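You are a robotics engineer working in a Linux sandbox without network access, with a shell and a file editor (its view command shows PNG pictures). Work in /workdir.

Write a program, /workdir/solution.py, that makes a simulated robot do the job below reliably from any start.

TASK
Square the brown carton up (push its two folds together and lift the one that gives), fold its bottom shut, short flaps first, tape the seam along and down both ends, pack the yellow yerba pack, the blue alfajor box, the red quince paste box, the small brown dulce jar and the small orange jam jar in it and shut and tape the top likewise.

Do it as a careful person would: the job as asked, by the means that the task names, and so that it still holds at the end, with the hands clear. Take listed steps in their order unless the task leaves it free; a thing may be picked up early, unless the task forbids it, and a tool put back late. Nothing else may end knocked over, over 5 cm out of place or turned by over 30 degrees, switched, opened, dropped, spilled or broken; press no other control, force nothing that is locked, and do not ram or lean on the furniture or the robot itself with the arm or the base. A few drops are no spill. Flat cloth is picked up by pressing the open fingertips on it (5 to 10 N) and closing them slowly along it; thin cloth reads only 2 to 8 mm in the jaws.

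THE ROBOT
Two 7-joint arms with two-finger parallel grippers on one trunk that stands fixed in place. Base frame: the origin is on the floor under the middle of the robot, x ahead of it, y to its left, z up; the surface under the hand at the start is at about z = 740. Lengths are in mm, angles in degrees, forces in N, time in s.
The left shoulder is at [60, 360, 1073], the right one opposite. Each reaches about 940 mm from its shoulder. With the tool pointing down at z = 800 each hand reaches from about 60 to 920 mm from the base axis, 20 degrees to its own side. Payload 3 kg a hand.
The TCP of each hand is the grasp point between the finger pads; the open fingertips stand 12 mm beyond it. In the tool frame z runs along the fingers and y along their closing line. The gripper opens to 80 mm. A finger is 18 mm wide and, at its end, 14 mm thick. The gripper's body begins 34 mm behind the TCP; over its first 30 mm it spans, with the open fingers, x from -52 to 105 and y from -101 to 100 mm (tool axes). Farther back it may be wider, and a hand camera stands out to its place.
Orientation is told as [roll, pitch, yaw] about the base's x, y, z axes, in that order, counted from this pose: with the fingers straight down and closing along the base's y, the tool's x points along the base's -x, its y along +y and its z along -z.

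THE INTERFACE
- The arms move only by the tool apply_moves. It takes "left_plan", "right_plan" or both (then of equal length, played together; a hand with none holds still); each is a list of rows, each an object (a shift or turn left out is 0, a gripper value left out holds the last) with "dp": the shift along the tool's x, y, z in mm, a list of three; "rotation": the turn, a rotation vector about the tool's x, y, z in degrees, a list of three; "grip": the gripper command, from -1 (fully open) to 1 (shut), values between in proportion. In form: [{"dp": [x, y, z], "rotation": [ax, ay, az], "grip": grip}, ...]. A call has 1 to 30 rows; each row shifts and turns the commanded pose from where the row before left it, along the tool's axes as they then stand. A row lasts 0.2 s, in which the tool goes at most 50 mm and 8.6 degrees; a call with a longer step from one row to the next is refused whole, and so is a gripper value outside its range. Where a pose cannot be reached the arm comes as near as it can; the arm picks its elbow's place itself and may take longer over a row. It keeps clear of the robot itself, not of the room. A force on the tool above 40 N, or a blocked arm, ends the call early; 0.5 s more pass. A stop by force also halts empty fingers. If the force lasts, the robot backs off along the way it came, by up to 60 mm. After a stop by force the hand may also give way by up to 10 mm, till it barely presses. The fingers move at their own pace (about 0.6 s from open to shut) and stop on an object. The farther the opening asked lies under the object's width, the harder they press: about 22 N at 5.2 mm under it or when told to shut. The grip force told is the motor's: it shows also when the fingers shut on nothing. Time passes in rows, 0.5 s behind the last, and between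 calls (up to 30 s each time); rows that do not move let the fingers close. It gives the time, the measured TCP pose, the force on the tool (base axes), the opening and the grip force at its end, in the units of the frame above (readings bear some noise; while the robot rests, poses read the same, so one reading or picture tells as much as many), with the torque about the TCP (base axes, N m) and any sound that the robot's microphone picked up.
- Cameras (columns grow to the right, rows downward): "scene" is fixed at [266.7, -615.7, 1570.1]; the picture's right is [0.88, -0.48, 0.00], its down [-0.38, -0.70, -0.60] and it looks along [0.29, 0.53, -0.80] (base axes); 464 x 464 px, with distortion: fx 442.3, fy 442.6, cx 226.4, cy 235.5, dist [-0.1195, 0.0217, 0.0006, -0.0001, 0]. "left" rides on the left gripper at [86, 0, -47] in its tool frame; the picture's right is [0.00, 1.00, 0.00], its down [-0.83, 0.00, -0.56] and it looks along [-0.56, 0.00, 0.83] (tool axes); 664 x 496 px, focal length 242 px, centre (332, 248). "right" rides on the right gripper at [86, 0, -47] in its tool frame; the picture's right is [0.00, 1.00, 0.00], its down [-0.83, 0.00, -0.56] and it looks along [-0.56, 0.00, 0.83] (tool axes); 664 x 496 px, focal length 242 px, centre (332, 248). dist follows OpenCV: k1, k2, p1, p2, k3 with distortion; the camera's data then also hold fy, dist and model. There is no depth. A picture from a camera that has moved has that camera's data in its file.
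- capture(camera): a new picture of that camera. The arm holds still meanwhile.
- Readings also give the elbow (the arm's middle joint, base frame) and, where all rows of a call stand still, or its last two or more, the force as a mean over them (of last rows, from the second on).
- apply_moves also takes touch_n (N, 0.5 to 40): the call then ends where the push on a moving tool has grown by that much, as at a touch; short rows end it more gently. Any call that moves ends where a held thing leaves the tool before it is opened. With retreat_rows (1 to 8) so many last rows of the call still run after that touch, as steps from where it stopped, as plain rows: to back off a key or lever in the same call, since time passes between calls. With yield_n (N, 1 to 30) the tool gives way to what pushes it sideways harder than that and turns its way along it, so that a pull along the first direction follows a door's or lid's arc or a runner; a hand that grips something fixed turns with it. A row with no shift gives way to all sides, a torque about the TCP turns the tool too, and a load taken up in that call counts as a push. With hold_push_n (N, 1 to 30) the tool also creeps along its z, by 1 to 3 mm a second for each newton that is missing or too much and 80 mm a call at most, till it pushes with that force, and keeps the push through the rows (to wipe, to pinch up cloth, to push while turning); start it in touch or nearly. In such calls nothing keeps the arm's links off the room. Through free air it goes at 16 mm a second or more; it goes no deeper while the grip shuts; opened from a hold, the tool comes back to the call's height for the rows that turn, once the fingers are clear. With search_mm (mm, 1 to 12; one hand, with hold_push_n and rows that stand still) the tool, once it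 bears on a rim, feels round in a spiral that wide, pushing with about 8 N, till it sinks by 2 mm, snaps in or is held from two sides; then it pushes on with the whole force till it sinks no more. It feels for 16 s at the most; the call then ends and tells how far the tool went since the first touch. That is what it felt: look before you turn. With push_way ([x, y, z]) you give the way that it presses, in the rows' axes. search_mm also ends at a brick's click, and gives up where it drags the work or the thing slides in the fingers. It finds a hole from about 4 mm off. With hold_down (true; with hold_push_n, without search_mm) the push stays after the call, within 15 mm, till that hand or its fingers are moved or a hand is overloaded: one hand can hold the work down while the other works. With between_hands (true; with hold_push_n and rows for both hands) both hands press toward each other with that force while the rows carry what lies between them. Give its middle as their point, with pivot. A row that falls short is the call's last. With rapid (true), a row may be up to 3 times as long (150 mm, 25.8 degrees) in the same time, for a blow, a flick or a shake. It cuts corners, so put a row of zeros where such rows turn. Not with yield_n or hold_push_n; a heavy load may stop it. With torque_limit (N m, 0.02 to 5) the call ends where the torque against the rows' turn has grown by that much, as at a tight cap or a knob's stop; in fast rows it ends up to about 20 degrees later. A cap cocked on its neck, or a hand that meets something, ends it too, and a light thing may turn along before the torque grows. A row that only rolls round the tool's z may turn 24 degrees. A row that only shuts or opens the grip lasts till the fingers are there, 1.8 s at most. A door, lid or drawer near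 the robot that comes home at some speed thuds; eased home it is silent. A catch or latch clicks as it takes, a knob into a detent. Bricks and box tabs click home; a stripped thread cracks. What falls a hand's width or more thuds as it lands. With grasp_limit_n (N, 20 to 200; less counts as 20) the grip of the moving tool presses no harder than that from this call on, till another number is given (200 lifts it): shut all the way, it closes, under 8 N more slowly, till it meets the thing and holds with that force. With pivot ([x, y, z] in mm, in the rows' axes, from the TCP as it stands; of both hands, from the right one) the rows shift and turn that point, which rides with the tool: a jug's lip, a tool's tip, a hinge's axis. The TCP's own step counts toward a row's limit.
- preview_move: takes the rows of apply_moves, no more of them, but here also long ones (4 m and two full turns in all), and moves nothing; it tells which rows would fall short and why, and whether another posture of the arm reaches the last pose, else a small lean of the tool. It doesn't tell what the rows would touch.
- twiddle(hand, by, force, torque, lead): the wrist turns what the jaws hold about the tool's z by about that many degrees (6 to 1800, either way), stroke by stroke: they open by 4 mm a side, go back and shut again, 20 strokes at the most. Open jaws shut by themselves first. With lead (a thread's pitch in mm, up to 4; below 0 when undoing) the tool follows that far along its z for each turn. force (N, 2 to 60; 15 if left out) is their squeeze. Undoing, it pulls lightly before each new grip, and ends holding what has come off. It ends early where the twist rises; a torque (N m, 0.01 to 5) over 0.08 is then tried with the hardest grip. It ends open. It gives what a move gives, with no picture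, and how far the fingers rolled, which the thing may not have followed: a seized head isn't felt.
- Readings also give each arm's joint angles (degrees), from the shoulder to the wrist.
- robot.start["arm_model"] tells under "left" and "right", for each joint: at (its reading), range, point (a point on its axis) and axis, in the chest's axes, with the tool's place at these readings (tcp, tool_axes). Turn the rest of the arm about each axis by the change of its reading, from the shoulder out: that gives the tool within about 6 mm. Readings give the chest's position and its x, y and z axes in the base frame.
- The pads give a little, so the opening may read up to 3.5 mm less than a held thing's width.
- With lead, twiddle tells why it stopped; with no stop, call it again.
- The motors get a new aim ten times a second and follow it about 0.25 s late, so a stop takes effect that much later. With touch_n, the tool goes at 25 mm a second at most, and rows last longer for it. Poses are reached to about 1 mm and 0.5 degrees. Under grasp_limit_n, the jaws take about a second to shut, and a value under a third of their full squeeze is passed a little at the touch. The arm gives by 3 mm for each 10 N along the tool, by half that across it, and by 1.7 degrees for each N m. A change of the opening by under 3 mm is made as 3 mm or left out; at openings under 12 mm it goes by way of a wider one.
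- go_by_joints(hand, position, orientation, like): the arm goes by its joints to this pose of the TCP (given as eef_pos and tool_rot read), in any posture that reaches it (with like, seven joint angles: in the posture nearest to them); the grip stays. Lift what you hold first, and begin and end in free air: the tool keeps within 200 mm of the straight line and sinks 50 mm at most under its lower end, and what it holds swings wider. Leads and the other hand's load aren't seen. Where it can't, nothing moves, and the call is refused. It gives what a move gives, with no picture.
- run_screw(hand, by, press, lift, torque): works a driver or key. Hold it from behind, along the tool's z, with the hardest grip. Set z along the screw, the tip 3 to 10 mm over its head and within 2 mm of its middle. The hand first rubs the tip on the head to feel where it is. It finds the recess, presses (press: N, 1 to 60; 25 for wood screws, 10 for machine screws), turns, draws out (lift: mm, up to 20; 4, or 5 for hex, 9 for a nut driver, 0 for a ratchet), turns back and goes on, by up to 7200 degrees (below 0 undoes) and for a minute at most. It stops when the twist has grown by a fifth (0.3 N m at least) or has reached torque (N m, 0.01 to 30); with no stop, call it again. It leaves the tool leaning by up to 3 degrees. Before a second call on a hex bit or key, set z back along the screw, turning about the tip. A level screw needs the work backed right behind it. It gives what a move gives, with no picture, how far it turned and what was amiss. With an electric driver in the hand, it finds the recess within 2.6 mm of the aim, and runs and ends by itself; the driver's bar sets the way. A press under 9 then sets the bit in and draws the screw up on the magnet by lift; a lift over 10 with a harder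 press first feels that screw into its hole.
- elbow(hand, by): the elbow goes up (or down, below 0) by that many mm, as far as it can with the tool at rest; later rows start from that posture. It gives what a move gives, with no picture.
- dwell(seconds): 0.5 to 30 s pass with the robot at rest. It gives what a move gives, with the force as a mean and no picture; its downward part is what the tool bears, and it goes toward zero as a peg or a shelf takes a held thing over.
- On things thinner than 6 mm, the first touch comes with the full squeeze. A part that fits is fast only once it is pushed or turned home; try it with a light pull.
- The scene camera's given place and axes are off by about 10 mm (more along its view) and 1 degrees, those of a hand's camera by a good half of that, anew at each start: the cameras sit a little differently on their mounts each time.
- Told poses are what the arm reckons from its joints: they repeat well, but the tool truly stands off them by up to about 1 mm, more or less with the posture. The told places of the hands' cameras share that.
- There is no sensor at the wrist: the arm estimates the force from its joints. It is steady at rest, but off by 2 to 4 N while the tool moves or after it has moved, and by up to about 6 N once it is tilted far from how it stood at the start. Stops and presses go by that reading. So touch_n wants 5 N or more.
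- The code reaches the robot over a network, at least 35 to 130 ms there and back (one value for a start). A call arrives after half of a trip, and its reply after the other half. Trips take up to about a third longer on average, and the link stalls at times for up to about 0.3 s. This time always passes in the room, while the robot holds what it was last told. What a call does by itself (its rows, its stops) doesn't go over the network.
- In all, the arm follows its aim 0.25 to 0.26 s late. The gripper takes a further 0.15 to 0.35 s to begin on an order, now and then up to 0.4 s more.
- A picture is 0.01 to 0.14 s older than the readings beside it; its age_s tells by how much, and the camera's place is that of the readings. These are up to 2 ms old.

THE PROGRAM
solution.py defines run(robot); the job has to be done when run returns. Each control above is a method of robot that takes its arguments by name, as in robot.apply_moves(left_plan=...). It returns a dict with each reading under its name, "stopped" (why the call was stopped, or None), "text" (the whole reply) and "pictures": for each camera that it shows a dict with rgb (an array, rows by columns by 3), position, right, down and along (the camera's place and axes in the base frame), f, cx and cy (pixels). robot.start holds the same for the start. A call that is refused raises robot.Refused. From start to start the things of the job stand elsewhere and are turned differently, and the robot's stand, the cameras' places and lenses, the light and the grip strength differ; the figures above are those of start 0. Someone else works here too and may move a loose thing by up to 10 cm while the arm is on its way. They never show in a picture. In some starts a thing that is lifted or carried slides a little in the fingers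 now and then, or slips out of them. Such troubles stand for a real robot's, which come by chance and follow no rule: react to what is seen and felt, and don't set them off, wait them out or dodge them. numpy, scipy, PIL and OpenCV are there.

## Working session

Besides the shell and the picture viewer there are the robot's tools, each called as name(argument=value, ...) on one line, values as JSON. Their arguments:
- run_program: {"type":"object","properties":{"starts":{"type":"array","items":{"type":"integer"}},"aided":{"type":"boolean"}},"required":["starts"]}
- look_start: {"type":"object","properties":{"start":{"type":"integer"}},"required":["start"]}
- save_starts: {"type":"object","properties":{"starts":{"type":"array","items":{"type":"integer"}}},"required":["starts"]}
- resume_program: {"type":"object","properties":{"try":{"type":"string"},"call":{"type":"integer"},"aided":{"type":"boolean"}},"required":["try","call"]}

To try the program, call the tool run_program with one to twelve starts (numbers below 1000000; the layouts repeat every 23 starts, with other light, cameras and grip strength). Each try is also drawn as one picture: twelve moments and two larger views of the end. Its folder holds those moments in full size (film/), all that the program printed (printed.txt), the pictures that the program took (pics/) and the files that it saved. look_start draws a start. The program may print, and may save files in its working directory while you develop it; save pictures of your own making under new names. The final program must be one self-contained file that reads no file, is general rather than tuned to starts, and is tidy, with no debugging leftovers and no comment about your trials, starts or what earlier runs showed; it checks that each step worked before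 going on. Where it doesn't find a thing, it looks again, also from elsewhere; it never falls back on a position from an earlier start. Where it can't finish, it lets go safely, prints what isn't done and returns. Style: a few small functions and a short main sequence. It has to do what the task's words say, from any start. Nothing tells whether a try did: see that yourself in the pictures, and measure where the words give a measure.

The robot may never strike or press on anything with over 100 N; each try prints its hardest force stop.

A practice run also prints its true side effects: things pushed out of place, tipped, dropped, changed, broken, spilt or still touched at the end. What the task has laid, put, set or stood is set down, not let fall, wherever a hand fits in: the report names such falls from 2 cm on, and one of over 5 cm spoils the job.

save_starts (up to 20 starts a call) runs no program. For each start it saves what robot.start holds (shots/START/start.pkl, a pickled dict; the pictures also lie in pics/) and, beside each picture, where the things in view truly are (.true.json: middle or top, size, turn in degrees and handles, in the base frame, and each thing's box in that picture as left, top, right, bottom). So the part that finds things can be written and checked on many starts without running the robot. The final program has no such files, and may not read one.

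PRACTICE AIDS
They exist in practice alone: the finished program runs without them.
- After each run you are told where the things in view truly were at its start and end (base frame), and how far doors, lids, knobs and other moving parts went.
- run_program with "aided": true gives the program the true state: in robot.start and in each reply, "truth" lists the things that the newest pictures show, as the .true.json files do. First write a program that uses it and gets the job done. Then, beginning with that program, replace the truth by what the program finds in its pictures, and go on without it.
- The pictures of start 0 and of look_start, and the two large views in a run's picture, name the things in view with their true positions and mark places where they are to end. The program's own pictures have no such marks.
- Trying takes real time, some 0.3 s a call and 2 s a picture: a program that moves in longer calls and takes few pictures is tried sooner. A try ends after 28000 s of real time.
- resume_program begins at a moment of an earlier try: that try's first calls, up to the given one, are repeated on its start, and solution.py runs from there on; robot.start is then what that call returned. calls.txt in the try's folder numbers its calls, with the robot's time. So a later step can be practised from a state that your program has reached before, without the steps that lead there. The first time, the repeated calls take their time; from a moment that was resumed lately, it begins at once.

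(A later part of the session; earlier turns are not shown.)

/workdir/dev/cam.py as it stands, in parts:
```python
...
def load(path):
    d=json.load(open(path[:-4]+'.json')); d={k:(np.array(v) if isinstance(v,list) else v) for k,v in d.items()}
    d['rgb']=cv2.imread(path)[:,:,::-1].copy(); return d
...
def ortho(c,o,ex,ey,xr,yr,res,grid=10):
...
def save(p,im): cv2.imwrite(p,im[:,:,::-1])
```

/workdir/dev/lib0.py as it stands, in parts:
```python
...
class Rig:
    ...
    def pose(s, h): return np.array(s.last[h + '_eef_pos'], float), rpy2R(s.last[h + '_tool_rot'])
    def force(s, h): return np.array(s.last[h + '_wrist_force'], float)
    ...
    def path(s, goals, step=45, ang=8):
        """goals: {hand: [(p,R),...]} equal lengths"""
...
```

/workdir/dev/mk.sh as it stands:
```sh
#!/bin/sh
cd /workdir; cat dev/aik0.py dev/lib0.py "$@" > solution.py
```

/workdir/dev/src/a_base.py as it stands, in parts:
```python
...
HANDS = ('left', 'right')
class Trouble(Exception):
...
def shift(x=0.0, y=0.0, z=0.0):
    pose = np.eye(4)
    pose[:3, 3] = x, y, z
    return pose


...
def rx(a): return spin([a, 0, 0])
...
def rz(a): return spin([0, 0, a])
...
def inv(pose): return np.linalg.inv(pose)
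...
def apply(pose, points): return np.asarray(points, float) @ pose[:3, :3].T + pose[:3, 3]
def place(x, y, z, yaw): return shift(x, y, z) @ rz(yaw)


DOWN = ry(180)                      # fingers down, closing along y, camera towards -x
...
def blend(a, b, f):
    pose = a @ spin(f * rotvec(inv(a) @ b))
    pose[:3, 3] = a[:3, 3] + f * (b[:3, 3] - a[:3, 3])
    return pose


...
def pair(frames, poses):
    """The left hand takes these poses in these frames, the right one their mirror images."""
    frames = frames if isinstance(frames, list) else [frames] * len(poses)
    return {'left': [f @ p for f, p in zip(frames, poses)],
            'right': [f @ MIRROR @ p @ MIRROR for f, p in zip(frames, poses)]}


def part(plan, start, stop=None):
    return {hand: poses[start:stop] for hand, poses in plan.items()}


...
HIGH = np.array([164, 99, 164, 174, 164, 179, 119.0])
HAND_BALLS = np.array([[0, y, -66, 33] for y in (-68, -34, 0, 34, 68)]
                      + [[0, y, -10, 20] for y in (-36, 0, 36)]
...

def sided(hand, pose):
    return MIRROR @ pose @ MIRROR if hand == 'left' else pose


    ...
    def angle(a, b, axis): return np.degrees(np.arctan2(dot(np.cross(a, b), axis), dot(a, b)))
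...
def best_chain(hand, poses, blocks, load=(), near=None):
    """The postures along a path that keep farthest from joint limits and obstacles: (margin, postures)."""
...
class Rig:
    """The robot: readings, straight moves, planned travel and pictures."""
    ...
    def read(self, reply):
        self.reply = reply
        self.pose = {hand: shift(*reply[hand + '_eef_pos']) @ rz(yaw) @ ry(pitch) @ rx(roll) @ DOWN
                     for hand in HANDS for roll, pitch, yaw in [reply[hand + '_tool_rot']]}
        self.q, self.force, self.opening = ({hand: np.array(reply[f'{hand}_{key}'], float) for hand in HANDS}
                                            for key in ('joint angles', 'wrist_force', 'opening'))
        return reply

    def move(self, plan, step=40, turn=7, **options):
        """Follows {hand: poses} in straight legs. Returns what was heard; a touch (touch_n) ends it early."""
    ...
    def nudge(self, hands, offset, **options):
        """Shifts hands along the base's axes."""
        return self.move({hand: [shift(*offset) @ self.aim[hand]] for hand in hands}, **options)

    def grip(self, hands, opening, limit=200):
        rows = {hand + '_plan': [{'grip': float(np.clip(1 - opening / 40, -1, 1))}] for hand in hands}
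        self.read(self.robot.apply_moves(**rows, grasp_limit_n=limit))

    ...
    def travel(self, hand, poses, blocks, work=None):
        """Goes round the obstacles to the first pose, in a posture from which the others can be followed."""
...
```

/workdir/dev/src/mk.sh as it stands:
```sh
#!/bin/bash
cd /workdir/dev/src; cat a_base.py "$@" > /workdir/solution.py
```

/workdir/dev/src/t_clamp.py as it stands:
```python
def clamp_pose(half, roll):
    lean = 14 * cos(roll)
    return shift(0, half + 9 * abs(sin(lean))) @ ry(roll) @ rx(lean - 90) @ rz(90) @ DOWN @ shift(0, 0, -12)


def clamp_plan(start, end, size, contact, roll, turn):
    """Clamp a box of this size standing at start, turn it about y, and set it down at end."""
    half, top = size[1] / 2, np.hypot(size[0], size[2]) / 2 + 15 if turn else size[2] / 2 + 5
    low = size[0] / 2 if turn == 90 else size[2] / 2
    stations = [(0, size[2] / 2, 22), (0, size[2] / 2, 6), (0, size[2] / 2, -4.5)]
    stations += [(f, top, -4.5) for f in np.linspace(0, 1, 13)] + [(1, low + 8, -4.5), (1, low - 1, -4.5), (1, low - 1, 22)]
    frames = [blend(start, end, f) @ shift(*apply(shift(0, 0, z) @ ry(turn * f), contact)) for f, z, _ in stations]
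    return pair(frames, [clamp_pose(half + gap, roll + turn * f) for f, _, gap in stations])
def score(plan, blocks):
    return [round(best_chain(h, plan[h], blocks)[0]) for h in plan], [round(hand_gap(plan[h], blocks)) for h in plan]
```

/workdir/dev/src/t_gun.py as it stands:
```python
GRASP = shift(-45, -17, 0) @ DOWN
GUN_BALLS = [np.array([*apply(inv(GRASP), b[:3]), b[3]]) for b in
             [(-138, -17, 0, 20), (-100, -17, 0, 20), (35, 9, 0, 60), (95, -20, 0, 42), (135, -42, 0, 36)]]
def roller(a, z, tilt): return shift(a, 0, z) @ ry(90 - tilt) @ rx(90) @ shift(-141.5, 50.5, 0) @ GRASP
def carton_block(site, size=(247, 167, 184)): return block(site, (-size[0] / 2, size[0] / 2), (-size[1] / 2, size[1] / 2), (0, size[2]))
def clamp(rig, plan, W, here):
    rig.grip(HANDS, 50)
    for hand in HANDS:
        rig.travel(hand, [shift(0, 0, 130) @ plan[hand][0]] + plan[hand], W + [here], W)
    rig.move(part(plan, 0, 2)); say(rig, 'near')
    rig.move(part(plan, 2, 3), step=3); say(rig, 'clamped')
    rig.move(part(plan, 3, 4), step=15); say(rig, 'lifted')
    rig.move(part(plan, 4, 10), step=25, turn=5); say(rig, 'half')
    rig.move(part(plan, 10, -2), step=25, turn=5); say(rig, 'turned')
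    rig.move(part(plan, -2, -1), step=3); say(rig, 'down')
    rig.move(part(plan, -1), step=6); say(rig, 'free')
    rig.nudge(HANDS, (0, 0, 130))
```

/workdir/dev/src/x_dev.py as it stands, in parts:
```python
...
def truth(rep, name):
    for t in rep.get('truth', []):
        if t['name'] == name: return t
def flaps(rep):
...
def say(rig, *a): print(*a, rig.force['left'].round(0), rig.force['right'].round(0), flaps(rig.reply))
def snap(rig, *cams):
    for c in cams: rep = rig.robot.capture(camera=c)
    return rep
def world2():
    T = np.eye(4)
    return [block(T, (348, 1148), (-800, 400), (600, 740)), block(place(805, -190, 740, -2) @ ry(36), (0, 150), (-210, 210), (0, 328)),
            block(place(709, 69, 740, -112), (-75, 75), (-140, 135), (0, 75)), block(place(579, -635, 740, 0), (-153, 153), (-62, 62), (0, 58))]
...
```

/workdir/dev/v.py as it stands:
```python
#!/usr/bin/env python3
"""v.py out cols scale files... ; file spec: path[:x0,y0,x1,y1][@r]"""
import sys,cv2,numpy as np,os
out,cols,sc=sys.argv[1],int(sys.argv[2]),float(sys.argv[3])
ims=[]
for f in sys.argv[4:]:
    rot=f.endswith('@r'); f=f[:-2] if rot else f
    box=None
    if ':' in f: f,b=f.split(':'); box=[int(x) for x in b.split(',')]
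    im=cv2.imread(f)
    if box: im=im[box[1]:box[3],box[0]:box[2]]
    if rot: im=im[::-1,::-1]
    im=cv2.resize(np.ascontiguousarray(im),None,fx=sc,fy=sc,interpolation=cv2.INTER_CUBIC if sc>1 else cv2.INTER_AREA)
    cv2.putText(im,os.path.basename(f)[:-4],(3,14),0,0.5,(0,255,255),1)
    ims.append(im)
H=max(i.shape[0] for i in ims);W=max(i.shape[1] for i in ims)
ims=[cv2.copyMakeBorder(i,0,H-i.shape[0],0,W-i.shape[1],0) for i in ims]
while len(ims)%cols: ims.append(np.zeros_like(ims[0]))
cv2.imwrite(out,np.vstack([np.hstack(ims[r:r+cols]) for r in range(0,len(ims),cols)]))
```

resume_program(try="runs/037_start2", call=244, aided=true)

```text
start 2: the program crashed; ended at 505 s after 9 calls; force stops 1, the hardest at 49 N; side effects: encomienda back top is still touched; picture: runs/038_start2/film.png
truly, at the start (base frame, mm): brown carton middle [560.0, -235.0, 742.0], turned -90.0 degrees; yellow yerba pack middle [721.0, 64.0, 775.0], turned -112.0 degrees; brown carton inside top [515.0, -235.0, 823.0], turned -90.0 degrees; blue alfajor box middle [806.0, 29.0, 771.0], turned -112.0 degrees; red quince paste box middle [596.0, 115.0, 767.0], turned -112.0 degrees; small brown dulce jar middle [671.0, 140.0, 779.0], turned -112.0 degrees; small orange jam jar middle [632.0, 44.0, 779.0], turned -112.0 degrees; brown carton front bottom flap middle [469.0, -235.0, 742.0], turned to 0.0 degrees (shut 90.0, open 0.0); brown carton left bottom flap middle [473.0, -195.0, 748.0], turned to 0.0 degrees (shut 90.0, open 0.0); brown carton back bottom flap middle [469.0, -395.0, 751.0], turned to 0.0 degrees (shut 90.0, open 0.0); brown carton left wall middle [560.0, -195.0, 748.0], turned to 2.0 degrees (shut 90.0, open 0.0); brown carton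 back wall middle [560.0, -395.0, 751.0], turned to 178.0 degrees (shut 90.0, open 0.0); brown carton front top flap middle [651.0, -235.0, 742.0], turned to 0.0 degrees (shut 90.0, open 0.0); brown carton left top flap middle [647.0, -195.0, 748.0], turned to 0.0 degrees (shut 90.0, open 0.0); brown carton back top flap middle [651.0, -395.0, 751.0], turned to 0.0 degrees (shut 90.0, open 0.0); green parts tray middle [709.0, 69.0, 746.0], turned -112.0 degrees
truly, at the end (base frame, mm): brown carton middle [504.0, -171.0, 792.0], turned 12.0 degrees; yellow yerba pack middle [721.0, 64.0, 775.0], turned -112.0 degrees; brown carton inside top [521.0, -251.0, 748.0], turned 12.0 degrees; blue alfajor box middle [806.0, 29.0, 771.0], turned -112.0 degrees; small brown dulce jar middle [671.0, 140.0, 779.0], turned -112.0 degrees; brown carton back top flap middle [543.0, -329.0, 884.0], turned to 1.0 degrees (shut 90.0, open 0.0); brown carton back wall middle [544.0, -329.0, 792.0], turned to 92.4 degrees (shut 90.0, open 0.0); brown carton front top flap middle [504.0, -171.0, 884.0], turned to 0.1 degrees (shut 90.0, open 0.0); brown carton right top flap middle [643.0, -225.0, 880.0], turned to 0.4 degrees (shut 90.0, open 0.0); brown carton left top flap middle [405.0, -275.0, 880.0], turned to 0.1 degrees (shut 90.0, open 0.0); brown carton back bottom flap middle [535.0, -290.0, 742.0], turned to 90.2 degrees (shut 90.0, open 0.0); brown carton left wall middle [405.0, -275.0, 792.0], turned to 87.6 degrees (shut 90.0, open 0.0); brown carton right wall middle [643.0, -225.0, 792.0], turned to 87.6 degrees (shut 90.0, open 0.0); brown carton front bottom flap middle [512.0, -210.0, 742.0], turned to 90.2 degrees (shut 90.0, open 0.0); brown carton right bottom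 flap middle [604.0, -235.0, 746.0], turned to 89.9 degrees (shut 90.0, open 0.0); brown carton left bottom flap middle [444.0, -265.0, 746.0], turned to 89.9 degrees (shut 90.0, open 0.0)
truly, parts that move: brown carton front bottom flap turns from 90 (shut) to 0 (open) degrees: 0 at the start, 0 to 90.2 on the way, 90.2 at the end; brown carton left bottom flap turns from 90 (shut) to 0 (open) degrees: 0 at the start, 0 to 89.9 on the way, 89.9 at the end; brown carton back bottom flap turns from 90 (shut) to 0 (open) degrees: 0 at the start, 0 to 90.2 on the way, 90.2 at the end; brown carton left wall turns from 90 (shut) to 0 (open) degrees: 2 at the start, 2 to 87.6 on the way, 87.6 at the end; brown carton back wall turns from 90 (shut) to 0 (open) degrees: 178 at the start, 92.4 to 178 on the way, 92.4 at the end; brown carton front top flap turns from 90 (shut) to 0 (open) degrees: 0 at the start, 0 to 0.8 on the way, 0.1 at the end; brown carton left top flap turns from 90 (shut) to 0 (open) degrees: 0 at the start, 0 to 0.1 on the way, 0.1 at the end; brown carton back top flap turns from 90 (shut) to 0 (open) degrees: 0 at the start, 0 to 1.2 on the way, 1 at the end
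0 -33 170 [ 0.2 82.8 52. ] 12.0 90 [-1.  0.  2.]  Tb=0 Tf=0 Tl=0 Tr=0 w=88
0 -33 130 [ 0.2 82.8 52. ] 12.0 90 [-4. -2. 18.]  Tb=1 Tf=0 Tl=0 Tr=0 w=88
Traceback (most recent call last):
  File "solution.py", line 361, in run
    go(0, -33, 170, 10); go(0, -33, 130); go(0, -33, 90); snap(rig, 'right', 'scene'); go(0, -33, 45)
                                          ~~^^^^^^^^^^^^
  File "solution.py", line 358, in go
    rig.move({'right': [at(x, y, z)]}, step=step); c = truth(rig.reply, 'brown carton')
    ~~~~~~~~^^^^^^^^^^^^^^^^^^^^^^^^^^^^^^^^^^^^^
  File "solution.py", line 229, in move
    raise Trouble(reply['stopped'] or 'an arm fell short of its aim')
<run_path>.Trouble: stopped in row 4 (right hand): the force on the tool passed its limit at 49 N (the readings are from after the stop); the commanded pose is now the measured one
```

```bash
cd /workdir; ls runs/038_start2/film runs/038_start2/pics; cat > dev/src/e21e.py <<'E'
def run(robot):
    rig = Rig(robot); W = world2()
    rig.nudge(['right'], (0, 0, 200))
    P = np.array([520, -20, 1100.])
    rig.travel('right', [shift(*P) @ shift(0, -120, 0) @ DOWN], W)
    # left camera looks along -y at the right hand's side
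    cam = np.eye(4); cam[:3, :3] = np.array([[0, 1, 0], [-0.83, 0, -0.56], [-0.56, 0, 0.83]]).T; cam[:3, :3] = Rotation.from_matrix(cam[:3, :3]).as_matrix(); cam[:3, 3] = 86, 0, -47
    want = np.eye(4); want[:3, :3] = np.array([[1, 0, 0], [0, 0, 1], [0, -1, 0]]).T; want[:3, 3] = P + [-20, 200, 80]
    rig.travel('left', [want @ inv(cam)], W)
    snap(rig, 'left'); print(rig.pose['right'].round(2))
    for a in (45, 90):
        rig.move({'right': [shift(*P) @ shift(0, -120, 0) @ rz(a) @ DOWN]}); snap(rig, 'left')
E
dev/src/mk.sh x_dev.py t_clamp.py t_gun.py e21e.py
```

```text
runs/038_start2/film:
00_451s.png
01_451s.png
02_475s.png
03_475s.png
04_475s.png
05_475s.png
06_491s.png
07_491s.png
08_491s.png
09_491s.png
10_505s.png
11_505s.png

runs/038_start2/pics:
300_scene.json
300_scene.png
306_right.json
306_right.png
```

resume_program(try="runs/037_start2", call=244, aided=true)

```text
start 2: the program ran to its end; ended at 510 s after 13 calls; force stops 0; side effects: none; picture: runs/039_start2/film.png
truly, at the start (base frame, mm): brown carton middle [560.0, -235.0, 742.0], turned -90.0 degrees; yellow yerba pack middle [721.0, 64.0, 775.0], turned -112.0 degrees; brown carton inside top [515.0, -235.0, 823.0], turned -90.0 degrees; blue alfajor box middle [806.0, 29.0, 771.0], turned -112.0 degrees; red quince paste box middle [596.0, 115.0, 767.0], turned -112.0 degrees; small brown dulce jar middle [671.0, 140.0, 779.0], turned -112.0 degrees; small orange jam jar middle [632.0, 44.0, 779.0], turned -112.0 degrees; brown carton front bottom flap middle [469.0, -235.0, 742.0], turned to 0.0 degrees (shut 90.0, open 0.0); brown carton left bottom flap middle [473.0, -195.0, 748.0], turned to 0.0 degrees (shut 90.0, open 0.0); brown carton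 back bottom flap middle [469.0, -395.0, 751.0], turned to 0.0 degrees (shut 90.0, open 0.0); brown carton left wall middle [560.0, -195.0, 748.0], turned to 2.0 degrees (shut 90.0, open 0.0); brown carton back wall middle [560.0, -395.0, 751.0], turned to 178.0 degrees (shut 90.0, open 0.0); brown carton front top flap middle [651.0, -235.0, 742.0], turned to 0.0 degrees (shut 90.0, open 0.0); brown carton left top flap middle [647.0, -195.0, 748.0], turned to 0.0 degrees (shut 90.0, open 0.0); brown carton back top flap middle [651.0, -395.0, 751.0], turned to 0.0 degrees (shut 90.0, open 0.0); green parts tray middle [709.0, 69.0, 746.0], turned -112.0 degrees
truly, at the end (base frame, mm): brown carton middle [504.0, -170.0, 792.0], turned 12.0 degrees; yellow yerba pack middle [721.0, 64.0, 775.0], turned -112.0 degrees; brown carton inside top [521.0, -251.0, 748.0], turned 12.0 degrees; blue alfajor box middle [806.0, 29.0, 771.0], turned -112.0 degrees; red quince paste box middle [596.0, 115.0, 767.0], turned -112.0 degrees; small brown dulce jar middle [671.0, 140.0, 779.0], turned -112.0 degrees; small orange jam jar middle [632.0, 44.0, 779.0], turned -112.0 degrees; brown carton front top flap middle [504.0, -171.0, 884.0], turned to 0.1 degrees (shut 90.0, open 0.0); brown carton right top flap middle [643.0, -225.0, 880.0], turned to 0.4 degrees (shut 90.0, open 0.0); brown carton left top flap middle [405.0, -275.0, 880.0], turned to 0.1 degrees (shut 90.0, open 0.0); brown carton back top flap middle [544.0, -329.0, 884.0], turned to 0.5 degrees (shut 90.0, open 0.0); brown carton right wall middle [643.0, -225.0, 792.0], turned to 87.6 degrees (shut 90.0, open 0.0); brown carton left wall middle [405.0, -275.0, 792.0], turned to 87.6 degrees (shut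 90.0, open 0.0); brown carton back wall middle [544.0, -329.0, 792.0], turned to 92.4 degrees (shut 90.0, open 0.0); brown carton front bottom flap middle [513.0, -210.0, 742.0], turned to 90.2 degrees (shut 90.0, open 0.0); brown carton right bottom flap middle [604.0, -235.0, 746.0], turned to 89.9 degrees (shut 90.0, open 0.0)
truly, parts that move: brown carton front bottom flap turns from 90 (shut) to 0 (open) degrees: 0 at the start, 0 to 90.2 on the way, 90.2 at the end; brown carton left bottom flap turns from 90 (shut) to 0 (open) degrees: 0 at the start, 0 to 89.9 on the way, 89.9 at the end; brown carton back bottom flap turns from 90 (shut) to 0 (open) degrees: 0 at the start, 0 to 90.2 on the way, 90.2 at the end; brown carton left wall turns from 90 (shut) to 0 (open) degrees: 2 at the start, 2 to 87.6 on the way, 87.6 at the end; brown carton back wall turns from 90 (shut) to 0 (open) degrees: 178 at the start, 92.4 to 178 on the way, 92.4 at the end; brown carton front top flap turns from 90 (shut) to 0 (open) degrees: 0 at the start, 0 to 0.1 on the way, 0.1 at the end; brown carton left top flap turns from 90 (shut) to 0 (open) degrees: 0 at the start, 0 to 0.1 on the way, 0.1 at the end; brown carton back top flap turns from 90 (shut) to 0 (open) degrees: 0 at the start, 0 to 0.5 on the way, 0.5 at the end
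[[  -1.     0.    -0.   519.9]
 [   0.     1.    -0.  -140.2]
 [  -0.    -0.    -1.  1099.8]
 [   0.     0.     0.     1. ]]
```

```bash
cd /workdir; ls runs/039_start2/pics; cat > /tmp/o.py <<'E'
import sys; sys.path.insert(0,'dev'); from cam import *; import glob
fs=sorted(glob.glob('runs/039_start2/pics/*_left.png'))[-3:]
ims=[]
for f in (fs[0],fs[2]):
    c=load(f); ims.append(ortho(c,[520,-140,1100],[-1,0,0],[0,0,1],(-130,130),(-30,290),0.45))
save('dev/a.png',np.hstack(ims))
E
python3 /tmp/o.py
```

```text
301_scene.json
301_scene.png
310_left.json
310_left.png
312_left.json
312_left.png
314_left.json
314_left.png
```

View /workdir/dev/a.png

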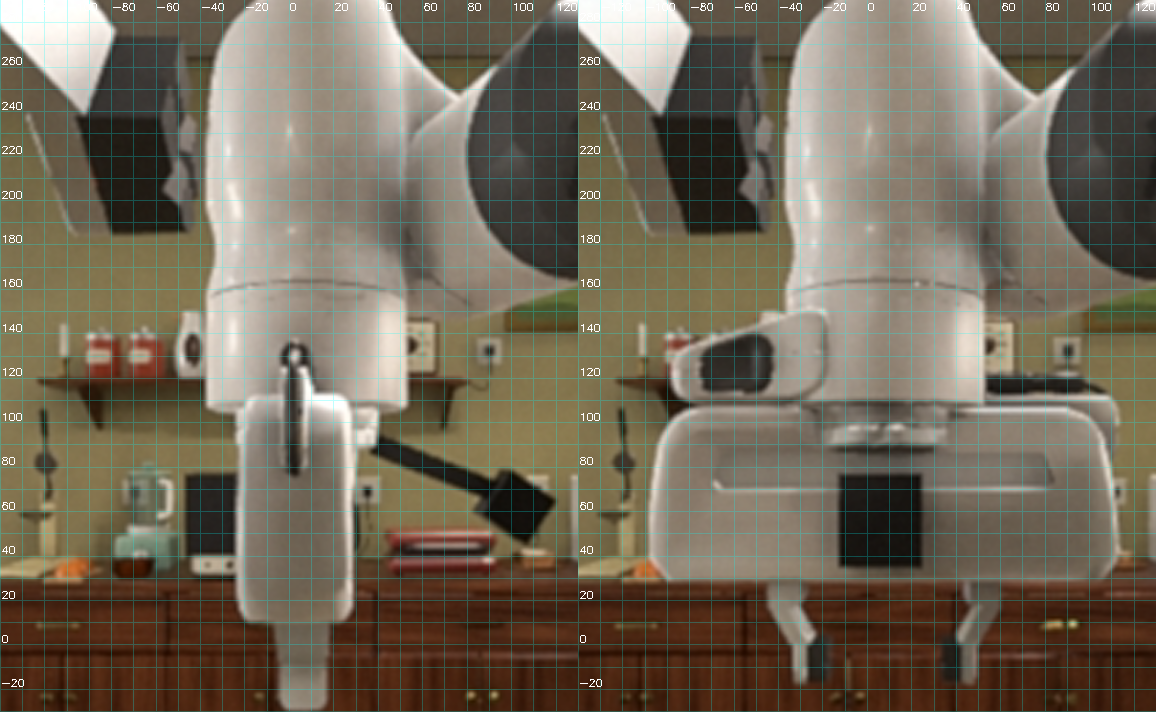

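```bash
cd /workdir; python3 dev/v.py dev/a.png 2 1.2 runs/038_start2/film/11_505s.png runs/038_start2/pics/306_right.png@r; cat runs/038_start2/pics/306_right.json | head -c 600
```

```text
{"position": [510.9, -198.6, 1026.6], "right": [0.9789, 0.2043, -0.0012], "down": [0.1693, -0.8077, 0.5647], "along": [0.1144, -0.553, -0.8253], "f": 241.5, "cx": 332.0, "cy": 248.0, "age_s": 0.111}
```

View /workdir/dev/a.png

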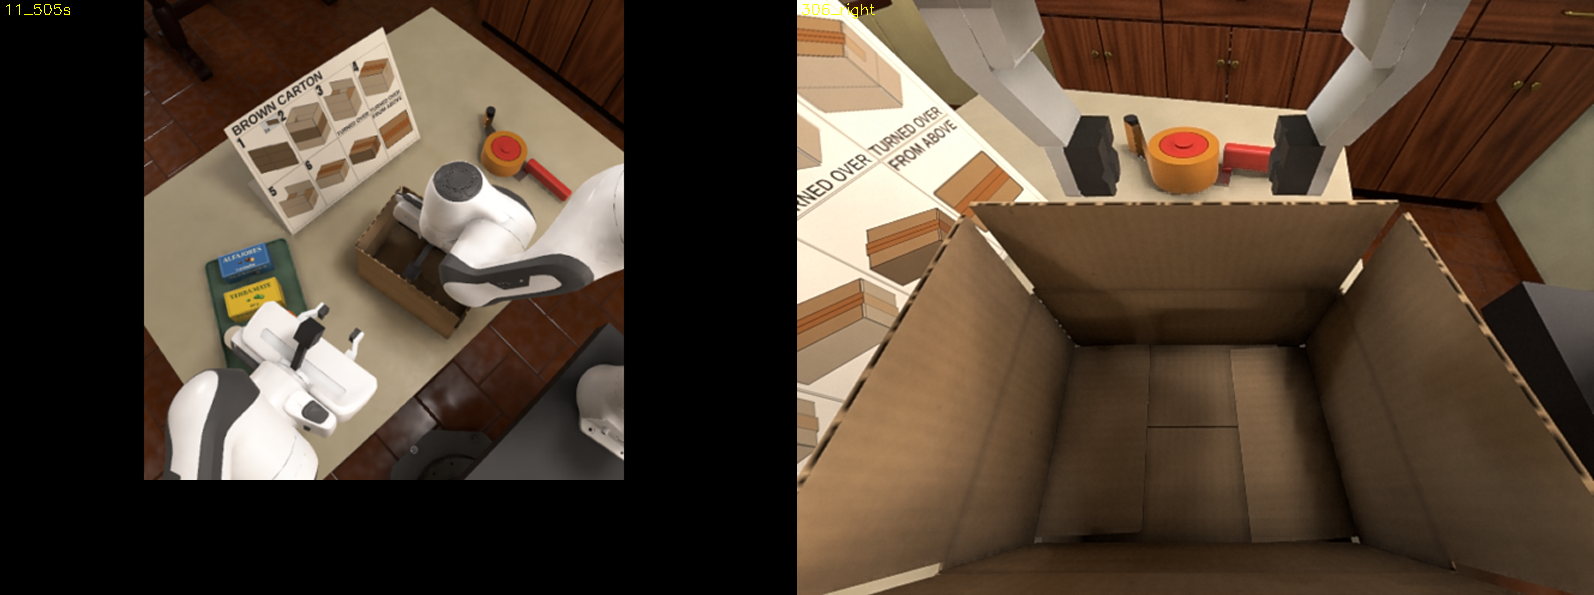

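```bash
cd /workdir/dev/src; cat > e21f.py <<'E'
def run(robot):
    rig = Rig(robot); W = world2(); site = place(521, -251, 740, 12)
    rig.nudge(['left'], (0, 120, 100))
    rig.grip(['right'], 0)
    def at(x, y, z, yaw): return site @ shift(x, y, z) @ rz(yaw) @ DOWN
    for name, yaw, ds in (('back', 90, (20, 28, 34, 40, 46, 50, 54)), ('side', 0, (60, 92, 98, 103)), ('cam', -90, (28, 40, 60, 80, 95, 102, 108))):
        for d in ds:
            y = -83.5 - d
            if d == ds[0]: rig.travel('right', [at(0, y, 260, yaw), at(0, y, 60, yaw)], W + [carton_block(site)], W)
            rig.move({'right': [at(0, y, 170, yaw)]})
            rig.move({'right': [at(0, y, 60, yaw)]}, step=4, touch_n=6)
            c = truth(rig.reply, 'brown carton'); f = flaps(rig.reply)
            print(name, d, round(924 - rig.pose['right'][2, 3], 1), rig.force['right'].round(0), apply(inv(site), c['centre']).round(0) if c else '', f[f.find('Tb'):][:5])
            rig.move({'right': [at(0, y, 170, yaw)]})
        rig.move({'right': [at(0, y, 260, yaw)]})
E
./mk.sh x_dev.py t_clamp.py t_gun.py e21f.py
```

```text
(no output)
```

resume_program(try="runs/037_start2", call=244, aided=true)

```text
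start 2: the program ran to its end; ended at 622 s after 69 calls; force stops 0; side effects: none; picture: runs/040_start2/film.png
truly, at the start (base frame, mm): brown carton middle [560.0, -235.0, 742.0], turned -90.0 degrees; yellow yerba pack middle [721.0, 64.0, 775.0], turned -112.0 degrees; brown carton inside top [515.0, -235.0, 823.0], turned -90.0 degrees; blue alfajor box middle [806.0, 29.0, 771.0], turned -112.0 degrees; red quince paste box middle [596.0, 115.0, 767.0], turned -112.0 degrees; small brown dulce jar middle [671.0, 140.0, 779.0], turned -112.0 degrees; small orange jam jar middle [632.0, 44.0, 779.0], turned -112.0 degrees; brown carton front bottom flap middle [469.0, -235.0, 742.0], turned to 0.0 degrees (shut 90.0, open 0.0); brown carton left bottom flap middle [473.0, -195.0, 748.0], turned to 0.0 degrees (shut 90.0, open 0.0); brown carton back bottom flap middle [469.0, -395.0, 751.0], turned to 0.0 degrees (shut 90.0, open 0.0); brown carton left wall middle [560.0, -195.0, 748.0], turned to 2.0 degrees (shut 90.0, open 0.0); brown carton back wall middle [560.0, -395.0, 751.0], turned to 178.0 degrees (shut 90.0, open 0.0); brown carton front top flap middle [651.0, -235.0, 742.0], turned to 0.0 degrees (shut 90.0, open 0.0); brown carton left top flap middle [647.0, -195.0, 748.0], turned to 0.0 degrees (shut 90.0, open 0.0); brown carton back top flap middle [651.0, -395.0, 751.0], turned to 0.0 degrees (shut 90.0, open 0.0); green parts tray middle [709.0, 69.0, 746.0], turned -112.0 degrees
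truly, at the end (base frame, mm): brown carton middle [500.0, -165.0, 792.0], turned 13.0 degrees; yellow yerba pack middle [721.0, 64.0, 775.0], turned -112.0 degrees; brown carton inside top [518.0, -245.0, 748.0], turned 13.0 degrees; blue alfajor box middle [806.0, 29.0, 771.0], turned -112.0 degrees; small brown dulce jar middle [671.0, 140.0, 779.0], turned -112.0 degrees; brown carton back top flap middle [542.0, -322.0, 884.0], turned to 1.4 degrees (shut 90.0, open 0.0); brown carton front top flap middle [500.0, -165.0, 884.0], turned to 0.2 degrees (shut 90.0, open 0.0); brown carton back wall middle [542.0, -323.0, 792.0], turned to 92.4 degrees (shut 90.0, open 0.0); brown carton left top flap middle [402.0, -271.0, 880.0], turned to 0.1 degrees (shut 90.0, open 0.0); brown carton right top flap middle [639.0, -217.0, 880.0], turned to 0.4 degrees (shut 90.0, open 0.0); brown carton back bottom flap middle [533.0, -283.0, 742.0], turned to 90.1 degrees (shut 90.0, open 0.0); red tape gun middle [580.0, -635.0, 769.0], turned 0.0 degrees; brown carton left wall middle [402.0, -271.0, 792.0], turned to 87.6 degrees (shut 90.0, open 0.0); brown carton right wall middle [640.0, -217.0, 792.0], turned to 87.6 degrees (shut 90.0, open 0.0); brown carton right bottom flap middle [600.0, -227.0, 746.0], turned to 89.8 degrees (shut 90.0, open 0.0); brown carton left bottom flap middle [441.0, -260.0, 746.0], turned to 89.8 degrees (shut 90.0, open 0.0)
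truly, parts that move: brown carton front bottom flap turns from 90 (shut) to 0 (open) degrees: 0 at the start, 0 to 90.2 on the way, 90.1 at the end; brown carton left bottom flap turns from 90 (shut) to 0 (open) degrees: 0 at the start, 0 to 89.9 on the way, 89.8 at the end; brown carton back bottom flap turns from 90 (shut) to 0 (open) degrees: 0 at the start, 0 to 90.2 on the way, 90.1 at the end; brown carton left wall turns from 90 (shut) to 0 (open) degrees: 2 at the start, 2 to 87.6 on the way, 87.6 at the end; brown carton back wall turns from 90 (shut) to 0 (open) degrees: 178 at the start, 92.4 to 178 on the way, 92.4 at the end; brown carton front top flap turns from 90 (shut) to 0 (open) degrees: 0 at the start, 0 to 0.2 on the way, 0.2 at the end; brown carton left top flap turns from 90 (shut) to 0 (open) degrees: 0 at the start, 0 to 0.1 on the way, 0.1 at the end; brown carton back top flap turns from 90 (shut) to 0 (open) degrees: 0 at the start, 0 to 2 on the way, 1.4 at the end
back 20 88.6 [-0. -1.  2.] [-1. 85. 52.] Tb=2 
back 28 44.9 [1. 0. 1.] [-3. 81. 52.] Tb=1 
back 34 44.9 [0. 1. 3.] [-3. 81. 52.] Tb=1 
back 40 45.1 [-0. -1.  2.] [-3. 81. 52.] Tb=1 
back 46 44.9 [0. 0. 2.] [-3. 81. 52.] Tb=1 
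back 50 45.2 [-0.  1.  1.] [-3. 81. 52.] Tb=1 
back 54 123.0 [-0.  0.  2.] [-3. 81. 52.] Tb=1 
side 60 34.2 [0. 1. 1.] [-3. 81. 52.] Tb=1 
side 92 34.9 [-0.  0.  1.] [-3. 81. 52.] Tb=0 
side 98 122.5 [-1.  0.  0.] [-3. 87. 52.] Tb=2 
side 103 121.9 [-1.  0.  2.] [-3. 87. 52.] Tb=2 
cam 28 85.5 [-1. -1.  3.] [-3. 87. 52.] Tb=1 
cam 40 81.2 [1. 1. 2.] [-3. 87. 52.] Tb=1 
cam 60 73.2 [0. 0. 0.] [-3. 87. 52.] Tb=1 
cam 80 53.5 [ 1. -1.  1.] [-3. 87. 52.] Tb=0 
cam 95 63.1 [ 0. -0.  1.] [-3. 88. 52.] Tb=1 
cam 102 123.1 [-1.  1.  3.] [-3. 88. 52.] Tb=1 
cam 108 122.5 [0. 2. 2.] [-3. 88. 52.] Tb=1
```

```bash
cd /workdir/dev/src; python3 - <<'E'
import re
s=open('a_base.py').read()
old=s[s.index('HAND_BALLS = '):s.index('def sided')]
new='''HAND_BALLS = np.array([[0, y, z, 24] for y in (-78, -39, 0, 39, 78) for z in (-57, -85)]
                      + [[0, y, -8, 18] for y in (-40, 0, 40)]
                      + [[86, 0, -70, 21], [50, 0, -88, 14], [-35, 0, -62, 18], [44, -44, -125, 30],
                         [0, 0, -135, 45], [0, 0, -170, 46], [0, 0, -207, 50]], float)


'''
open('a_base.py','w').write(s.replace(old,new))
E
cat > /tmp/t1.py <<'E'
exec(open('a_base.py').read()); exec(open('x_dev.py').read()); exec(open('t_clamp.py').read())
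W=world2()
for x,y in ((521,-251),(521,-200),(600,-200),(600,-250),(480,-250)):
  for yaw in (0,12,20):
    site=place(x,y,740,yaw); out=[]
    for cam in (90,-90):
        f=site@rz(cam)
        out.append(round(best_chain('left',[f@shift(22,0,z)@rx(t)@DOWN for z,t in ((270,0),(50,11),(50,-11))],W)[0]))
    print(x,y,yaw,out)
E
python3 /tmp/t1.py; grep -h -A1 "yerba\|quince\|jar" /workdir/shots/2/pics/000_scene.true.json | head -c 1500
```

```text
521 -251 0 [9, -99]
521 -251 12 [17, -2]
521 -251 20 [25, 5]
521 -200 0 [13, 28]
521 -200 12 [21, 30]
521 -200 20 [25, 32]
600 -200 0 [-13, -99]
600 -200 12 [9, -99]
600 -200 20 [17, -99]
600 -250 0 [-99, -99]
600 -250 12 [-99, -99]
600 -250 20 [-99, -99]
480 -250 0 [13, 20]
480 -250 12 [25, 23]
480 -250 20 [25, 25]
{"time_s": 0.0, "things": [{"name": "brown carton", "centre": [560.0, -235.0, 742.0], "size": [240.0, 101.0, 4.0], "yaw": -90.0, "tilt": 0, "foot_top_z": [740.0, 743.0]}, {"name": "yellow yerba pack", "centre": [721.0, 64.0, 775.0], "size": [115.0, 55.0, 60.0], "yaw": -112.0, "tilt": 0, "foot_top_z": [745.0, 805.0], "box": [77, 267, 138, 307]}, {"name": "brown carton inside", "top": [515.0, -235.0, 823.0], "size": [228.0, 148.0], "yaw": -90.0}, {"name": "blue alfajor box", "centre": [806.0, 29.0, 771.0], "size": [110.0, 52.0, 52.0], "yaw": -112.0, "tilt": 0, "foot_top_z": [745.0, 797.0], "box": [71, 234, 126, 276]}, {"name": "red quince paste box", "centre": [596.0, 115.0, 767.0], "size": [75.0, 32.0, 45.0], "yaw": -112.0, "tilt": 0, "foot_top_z": [745.0, 790.0], "box": [105, 334, 144, 356]}, {"name": "small brown dulce jar", "centre": [671.0, 140.0, 779.0], "size": [51.0, 51.0, 68.0], "yaw": -112.0, "tilt": 0, "foot_top_z": [745.0, 812.0]}, {"name": "small orange jam jar", "centre": [632.0, 44.0, 779.0], "size":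 [51.0, 51.0, 68.0], "yaw": -112.0, "tilt": 0, "foot_top_z": [745.0, 812.0], "box": [125, 299, 152, 328]}, {"name": "brown carton front bottom flap", "centre": [469.0, -235.0, 742.0], "handles": [[436.0, -196.0, 742.0]], "moves": "turns", "axis": [0.0, 1.0, 0.0], "pivot": [509.0, -235.0, 742.0], "now": 0.0, "shut_open": [90.0, 0.0], "box": [232, 265, 325, 337]}, {"name": "brown carton left bottom flap", "centre": [473.0, -195.0, 748.0], "handles": [[440.0, -221.0, 749
```

```bash
cd /workdir/dev/src; cat > t_pack.py <<'E'
def best(hand, options, blocks, load=()):
    return max(options, key=lambda poses: min(best_chain(hand, poses, blocks, load)[0], 30))
def pinch_slide(rig, start, end, top, W):
    def plan(cam):
        hold = shift(0, 81.75, top - 18) @ rz(cam) @ DOWN
        return [shift(0, 0, 60) @ start @ hold] + [blend(start, end, f) @ hold for f in np.linspace(0, 1, 9)] + [shift(0, 0, 60) @ end @ hold]
    poses = best('left', [plan(0), plan(180)], W)
    rig.grip(['left'], 40); rig.travel('left', poses, W + [carton_block(start, (247, 167, top))], W)
    rig.move({'left': poses[1:2]}, step=20); rig.grip(['left'], 0, 20); rig.move({'left': poses[2:-1]}, step=15); rig.grip(['left'], 30); rig.move({'left': poses[-1:]})
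def spread_pose(r, angle, hinge=103):
    """A fingertip on the inside of the left long flap, which leans out by the angle."""
    return shift(0, 81.75, hinge) @ rx(-angle) @ shift(0, -2, r) @ rx(angle) @ rz(-90) @ DOWN @ shift(-9, 0, -12)
def spread(rig, site, W, most):
    plan = pair(site, [shift(0, 0, 80) @ spread_pose(58, -12)] + [spread_pose(58, a) for a in (-12, *np.linspace(0, most, 6))])
    rig.grip(HANDS, 50)
    for hand in HANDS: rig.travel(hand, plan[hand], W + [carton_block(site)], W)
    rig.move(part(plan, 1, 2), step=20)
    for k in range(2, 8): rig.move(part(plan, k, k + 1), step=7); say(rig, 'spread', k)
    rig.move(pair(site, [spread_pose(58, most / 2), spread_pose(58, 5), shift(0, 0, 90) @ spread_pose(58, 5)]), step=15); say(rig, 'left')
ITEMS = {'yellow yerba pack': (115, 55, 60), 'blue alfajor box': (110, 52, 52), 'red quince paste box': (75, 32, 45), 'small brown dulce jar': (51, 51, 68), 'small orange jam jar': (51, 51, 68)}
E
cat > e21g.py <<'E'
def run(robot):
    rig = Rig(robot); W = world2(); site = place(521, -195, 740, 15)
    rig.nudge(['right'], (0, -80, 100))
    pinch_slide(rig, place(521, -251, 740, 12), site, 184, W); say(rig, 'slid')
    spread(rig, site, W, 70)
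    rig.nudge(['right'], (0, -200, 50))
    print(flaps(snap(rig, 'left', 'scene')))
E
./mk.sh x_dev.py t_clamp.py t_gun.py t_pack.py e21g.py
```

```text
(no output)
```

resume_program(try="runs/037_start2", call=244, aided=true)

```text
start 2: the program crashed; ended at 523 s after 23 calls; force stops 0; side effects: none; picture: runs/041_start2/film.png
truly, at the start (base frame, mm): brown carton middle [560.0, -235.0, 742.0], turned -90.0 degrees; yellow yerba pack middle [721.0, 64.0, 775.0], turned -112.0 degrees; brown carton inside top [515.0, -235.0, 823.0], turned -90.0 degrees; blue alfajor box middle [806.0, 29.0, 771.0], turned -112.0 degrees; red quince paste box middle [596.0, 115.0, 767.0], turned -112.0 degrees; small brown dulce jar middle [671.0, 140.0, 779.0], turned -112.0 degrees; small orange jam jar middle [632.0, 44.0, 779.0], turned -112.0 degrees; brown carton front bottom flap middle [469.0, -235.0, 742.0], turned to 0.0 degrees (shut 90.0, open 0.0); brown carton left bottom flap middle [473.0, -195.0, 748.0], turned to 0.0 degrees (shut 90.0, open 0.0); brown carton back bottom flap middle [469.0, -395.0, 751.0], turned to 0.0 degrees (shut 90.0, open 0.0); brown carton left wall middle [560.0, -195.0, 748.0], turned to 2.0 degrees (shut 90.0, open 0.0); brown carton back wall middle [560.0, -395.0, 751.0], turned to 178.0 degrees (shut 90.0, open 0.0); brown carton front top flap middle [651.0, -235.0, 742.0], turned to 0.0 degrees (shut 90.0, open 0.0); brown carton left top flap middle [647.0, -195.0, 748.0], turned to 0.0 degrees (shut 90.0, open 0.0); brown carton back top flap middle [651.0, -395.0, 751.0], turned to 0.0 degrees (shut 90.0, open 0.0); green parts tray middle [709.0, 69.0, 746.0], turned -112.0 degrees
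truly, at the end (base frame, mm): brown carton middle [500.0, -117.0, 792.0], turned 15.0 degrees; yellow yerba pack middle [721.0, 64.0, 775.0], turned -112.0 degrees; blue alfajor box middle [806.0, 29.0, 771.0], turned -112.0 degrees; red quince paste box middle [596.0, 115.0, 767.0], turned -112.0 degrees; small brown dulce jar middle [671.0, 140.0, 779.0], turned -112.0 degrees; small orange jam jar middle [632.0, 44.0, 779.0], turned -112.0 degrees; brown carton back top flap middle [549.0, -273.0, 884.0], turned to 0.5 degrees (shut 90.0, open 0.0); brown carton front top flap middle [500.0, -117.0, 884.0], turned to -0.1 degrees (shut 90.0, open 0.0); brown carton left top flap middle [407.0, -227.0, 880.0], turned to 0.1 degrees (shut 90.0, open 0.0); brown carton right top flap middle [642.0, -163.0, 880.0], turned to 0.4 degrees (shut 90.0, open 0.0); brown carton back wall middle [549.0, -273.0, 792.0], turned to 92.4 degrees (shut 90.0, open 0.0); brown carton left wall middle [407.0, -227.0, 792.0], turned to 87.6 degrees (shut 90.0, open 0.0); brown carton right wall middle [642.0, -163.0, 792.0], turned to 87.6 degrees (shut 90.0, open 0.0); brown carton back bottom flap middle [538.0, -234.0, 742.0], turned to 90.2 degrees (shut 90.0, open 0.0); brown carton left bottom flap middle [446.0, -215.0, 746.0], turned to 89.9 degrees (shut 90.0, open 0.0); brown carton right bottom flap middle [603.0, -175.0, 746.0], turned to 89.9 degrees (shut 90.0, open 0.0)
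truly, parts that move: brown carton front bottom flap turns from 90 (shut) to 0 (open) degrees: 0 at the start, 0 to 90.2 on the way, 90.2 at the end; brown carton left bottom flap turns from 90 (shut) to 0 (open) degrees: 0 at the start, 0 to 89.9 on the way, 89.9 at the end; brown carton back bottom flap turns from 90 (shut) to 0 (open) degrees: 0 at the start, 0 to 90.2 on the way, 90.2 at the end; brown carton left wall turns from 90 (shut) to 0 (open) degrees: 2 at the start, 2 to 87.6 on the way, 87.6 at the end; brown carton back wall turns from 90 (shut) to 0 (open) degrees: 178 at the start, 92.4 to 178 on the way, 92.4 at the end; brown carton front top flap turns from 90 (shut) to 0 (open) degrees: 0 at the start, -0.2 to 0.1 on the way, -0.1 at the end; brown carton left top flap turns from 90 (shut) to 0 (open) degrees: 0 at the start, 0 to 0.1 on the way, 0.1 at the end; brown carton back top flap turns from 90 (shut) to 0 (open) degrees: 0 at the start, 0 to 0.5 on the way, 0.5 at the end
slid [0. 0. 1.] [-1. -0. -0.] Bf=90 Bl=90 Br=90 C[500, -117, 792] y15 t90 I[521, -196, 748] Tb=0 Tf=-0 Tl=0 Tr=0 w=88
Traceback (most recent call last):
  File "solution.py", line 376, in run
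    spread(rig, site, W, 70)
    ~~~~~~^^^^^^^^^^^^^^^^^^
  File "solution.py", line 367, in spread
    for hand in HANDS: rig.travel(hand, plan[hand], W + [carton_block(site)], W)
                       ~~~~~~~~~~^^^^^^^^^^^^^^^^^^^^^^^^^^^^^^^^^^^^^^^^^^^^^^^
  File "solution.py", line 282, in travel
    raise Trouble(f'the {hand} arm finds no free way')
<run_path>.Trouble: the right arm finds no free way
```

```bash
cd /workdir/dev/src; python3 - <<'E'
s=open('t_pack.py').read()
s=s.replace("@ rx(angle) @ rz(-90) @ DOWN @ shift(-9, 0, -12)","@ rx(angle - 8) @ rz(-90) @ DOWN @ shift(-9, 0, -12)")
s=s.replace("[shift(0, 0, 80) @ spread_pose(58, -12)] +","[shift(0, 80, 90) @ spread_pose(58, -12), shift(0, 0, 50) @ spread_pose(58, -12)] +")
s=s.replace("rig.move(part(plan, 1, 2), step=20)\n    for k in range(2, 8)","rig.move(part(plan, 1, 3), step=20)\n    for k in range(3, 9)")
open('t_pack.py','w').write(s)
E
cat > e21g.py <<'E'
def run(robot):
    rig = Rig(robot); W = world2(); site = place(521, -195, 740, 15)
    spread(rig, site, W, 70)
    rig.nudge(['right'], (0, -200, 50))
    print(flaps(snap(rig, 'left', 'scene')))
E
./mk.sh x_dev.py t_clamp.py t_gun.py t_pack.py e21g.py; tail -3 /workdir/runs/041_start2/calls.txt
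```

```text
261 518.9 s go_by_joints
262 520.4 s go_by_joints
263 522.0 s go_by_joints
```

resume_program(try="runs/041_start2", call=267, aided=true)

```text
refused: call: 1 to 263 in that try
```

resume_program(try="runs/041_start2", call=263, aided=true)

```text
start 2: the program ran to its end; ended at 544 s after 15 calls; force stops 0; side effects: none; picture: runs/042_start2/film.png
truly, at the start (base frame, mm): brown carton middle [560.0, -235.0, 742.0], turned -90.0 degrees; yellow yerba pack middle [721.0, 64.0, 775.0], turned -112.0 degrees; brown carton inside top [515.0, -235.0, 823.0], turned -90.0 degrees; blue alfajor box middle [806.0, 29.0, 771.0], turned -112.0 degrees; red quince paste box middle [596.0, 115.0, 767.0], turned -112.0 degrees; small brown dulce jar middle [671.0, 140.0, 779.0], turned -112.0 degrees; small orange jam jar middle [632.0, 44.0, 779.0], turned -112.0 degrees; brown carton front bottom flap middle [469.0, -235.0, 742.0], turned to 0.0 degrees (shut 90.0, open 0.0); brown carton left bottom flap middle [473.0, -195.0, 748.0], turned to 0.0 degrees (shut 90.0, open 0.0); brown carton back bottom flap middle [469.0, -395.0, 751.0], turned to 0.0 degrees (shut 90.0, open 0.0); brown carton left wall middle [560.0, -195.0, 748.0], turned to 2.0 degrees (shut 90.0, open 0.0); brown carton back wall middle [560.0, -395.0, 751.0], turned to 178.0 degrees (shut 90.0, open 0.0); brown carton front top flap middle [651.0, -235.0, 742.0], turned to 0.0 degrees (shut 90.0, open 0.0); brown carton left top flap middle [647.0, -195.0, 748.0], turned to 0.0 degrees (shut 90.0, open 0.0); brown carton back top flap middle [651.0, -395.0, 751.0], turned to 0.0 degrees (shut 90.0, open 0.0); green parts tray middle [709.0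, 69.0, 746.0], turned -112.0 degrees
truly, at the end (base frame, mm): brown carton middle [499.0, -116.0, 792.0], turned 15.0 degrees; yellow yerba pack middle [721.0, 64.0, 775.0], turned -112.0 degrees; brown carton inside top [520.0, -195.0, 748.0], turned 15.0 degrees; blue alfajor box middle [806.0, 29.0, 771.0], turned -112.0 degrees; red quince paste box middle [596.0, 115.0, 767.0], turned -112.0 degrees; small brown dulce jar middle [671.0, 140.0, 779.0], turned -112.0 degrees; small orange jam jar middle [632.0, 44.0, 779.0], turned -112.0 degrees; brown carton front top flap middle [494.0, -96.0, 878.0], turned to -31.5 degrees (shut 90.0, open 0.0); brown carton left top flap middle [406.0, -226.0, 880.0], turned to 0.1 degrees (shut 90.0, open 0.0); brown carton right top flap middle [641.0, -163.0, 880.0], turned to 0.4 degrees (shut 90.0, open 0.0); brown carton back top flap middle [554.0, -294.0, 877.0], turned to -32.4 degrees (shut 90.0, open 0.0); brown carton left wall middle [406.0, -226.0, 792.0], turned to 87.6 degrees (shut 90.0, open 0.0); brown carton right wall middle [641.0, -163.0, 792.0], turned to 87.6 degrees (shut 90.0, open 0.0); brown carton front bottom flap middle [510.0, -155.0, 742.0], turned to 90.1 degrees (shut 90.0, open 0.0); brown carton back wall middle [548.0, -272.0, 792.0], turned to 92.4 degrees (shut 90.0, open 0.0); brown carton left bottom flap middle [445.0, -214.0, 746.0], turned to 89.9 degrees (shut 90.0, open 0.0)
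truly, parts that move: brown carton front bottom flap turns from 90 (shut) to 0 (open) degrees: 0 at the start, 0 to 90.2 on the way, 90.1 at the end; brown carton left bottom flap turns from 90 (shut) to 0 (open) degrees: 0 at the start, 0 to 89.9 on the way, 89.9 at the end; brown carton back bottom flap turns from 90 (shut) to 0 (open) degrees: 0 at the start, 0 to 90.2 on the way, 90.1 at the end; brown carton left wall turns from 90 (shut) to 0 (open) degrees: 2 at the start, 2 to 87.6 on the way, 87.6 at the end; brown carton back wall turns from 90 (shut) to 0 (open) degrees: 178 at the start, 92.4 to 178 on the way, 92.4 at the end; brown carton front top flap turns from 90 (shut) to 0 (open) degrees: 0 at the start, -67 to 0.1 on the way, -31.5 at the end; brown carton left top flap turns from 90 (shut) to 0 (open) degrees: 0 at the start, 0 to 0.1 on the way, 0.1 at the end; brown carton back top flap turns from 90 (shut) to 0 (open) degrees: 0 at the start, -68 to 0.5 on the way, -32.4 at the end
spread 3 [ 0. -2.  2.] [0. 3. 0.] Bb=90 Bf=90 Bl=90 C[500, -116, 792] y15 t90 I[521, -195, 748] Tb=-2 Tf=-2 Tl=0 Tr=0 w=88
spread 4 [ 1. -7.  2.] [-1.  7.  2.] Bb=90 Bf=90 Bl=90 C[499, -116, 792] y15 t90 I[520, -195, 748] Tb=-12 Tf=-12 Tl=0 Tr=0 w=88
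spread 5 [ 1. -6.  4.] [-2.  9.  5.] Bb=90 Bf=90 Bl=90 C[499, -116, 792] y15 t90 I[520, -195, 748] Tb=-25 Tf=-24 Tl=0 Tr=0 w=88
spread 6 [ 1. -6.  6.] [-1.  6.  5.] Bb=90 Bf=90 Bl=90 C[499, -116, 792] y15 t90 I[520, -195, 748] Tb=-39 Tf=-39 Tl=0 Tr=0 w=88
spread 7 [ 1. -4.  9.] [-1.  5.  6.] Bb=90 Bf=90 Bl=90 C[499, -116, 792] y15 t90 I[520, -195, 748] Tb=-54 Tf=-52 Tl=0 Tr=0 w=88
spread 8 [-2. -2.  8.] [-1.  2.  7.] Bb=90 Bf=90 Bl=90 C[499, -116, 792] y15 t90 I[520, -195, 748] Tb=-68 Tf=-67 Tl=0 Tr=0 w=88
left [1. 1. 2.] [ 0. -1. -1.] Bb=90 Bf=90 Bl=90 C[499, -116, 792] y15 t90 I[520, -195, 748] Tb=-32 Tf=-32 Tl=0 Tr=0 w=88
Bf=90 Bl=90 C[499, -116, 792] y15 t90 I[520, -195, 748] Tb=-32 Tf=-32 Tl=0 Tr=0 w=88
```

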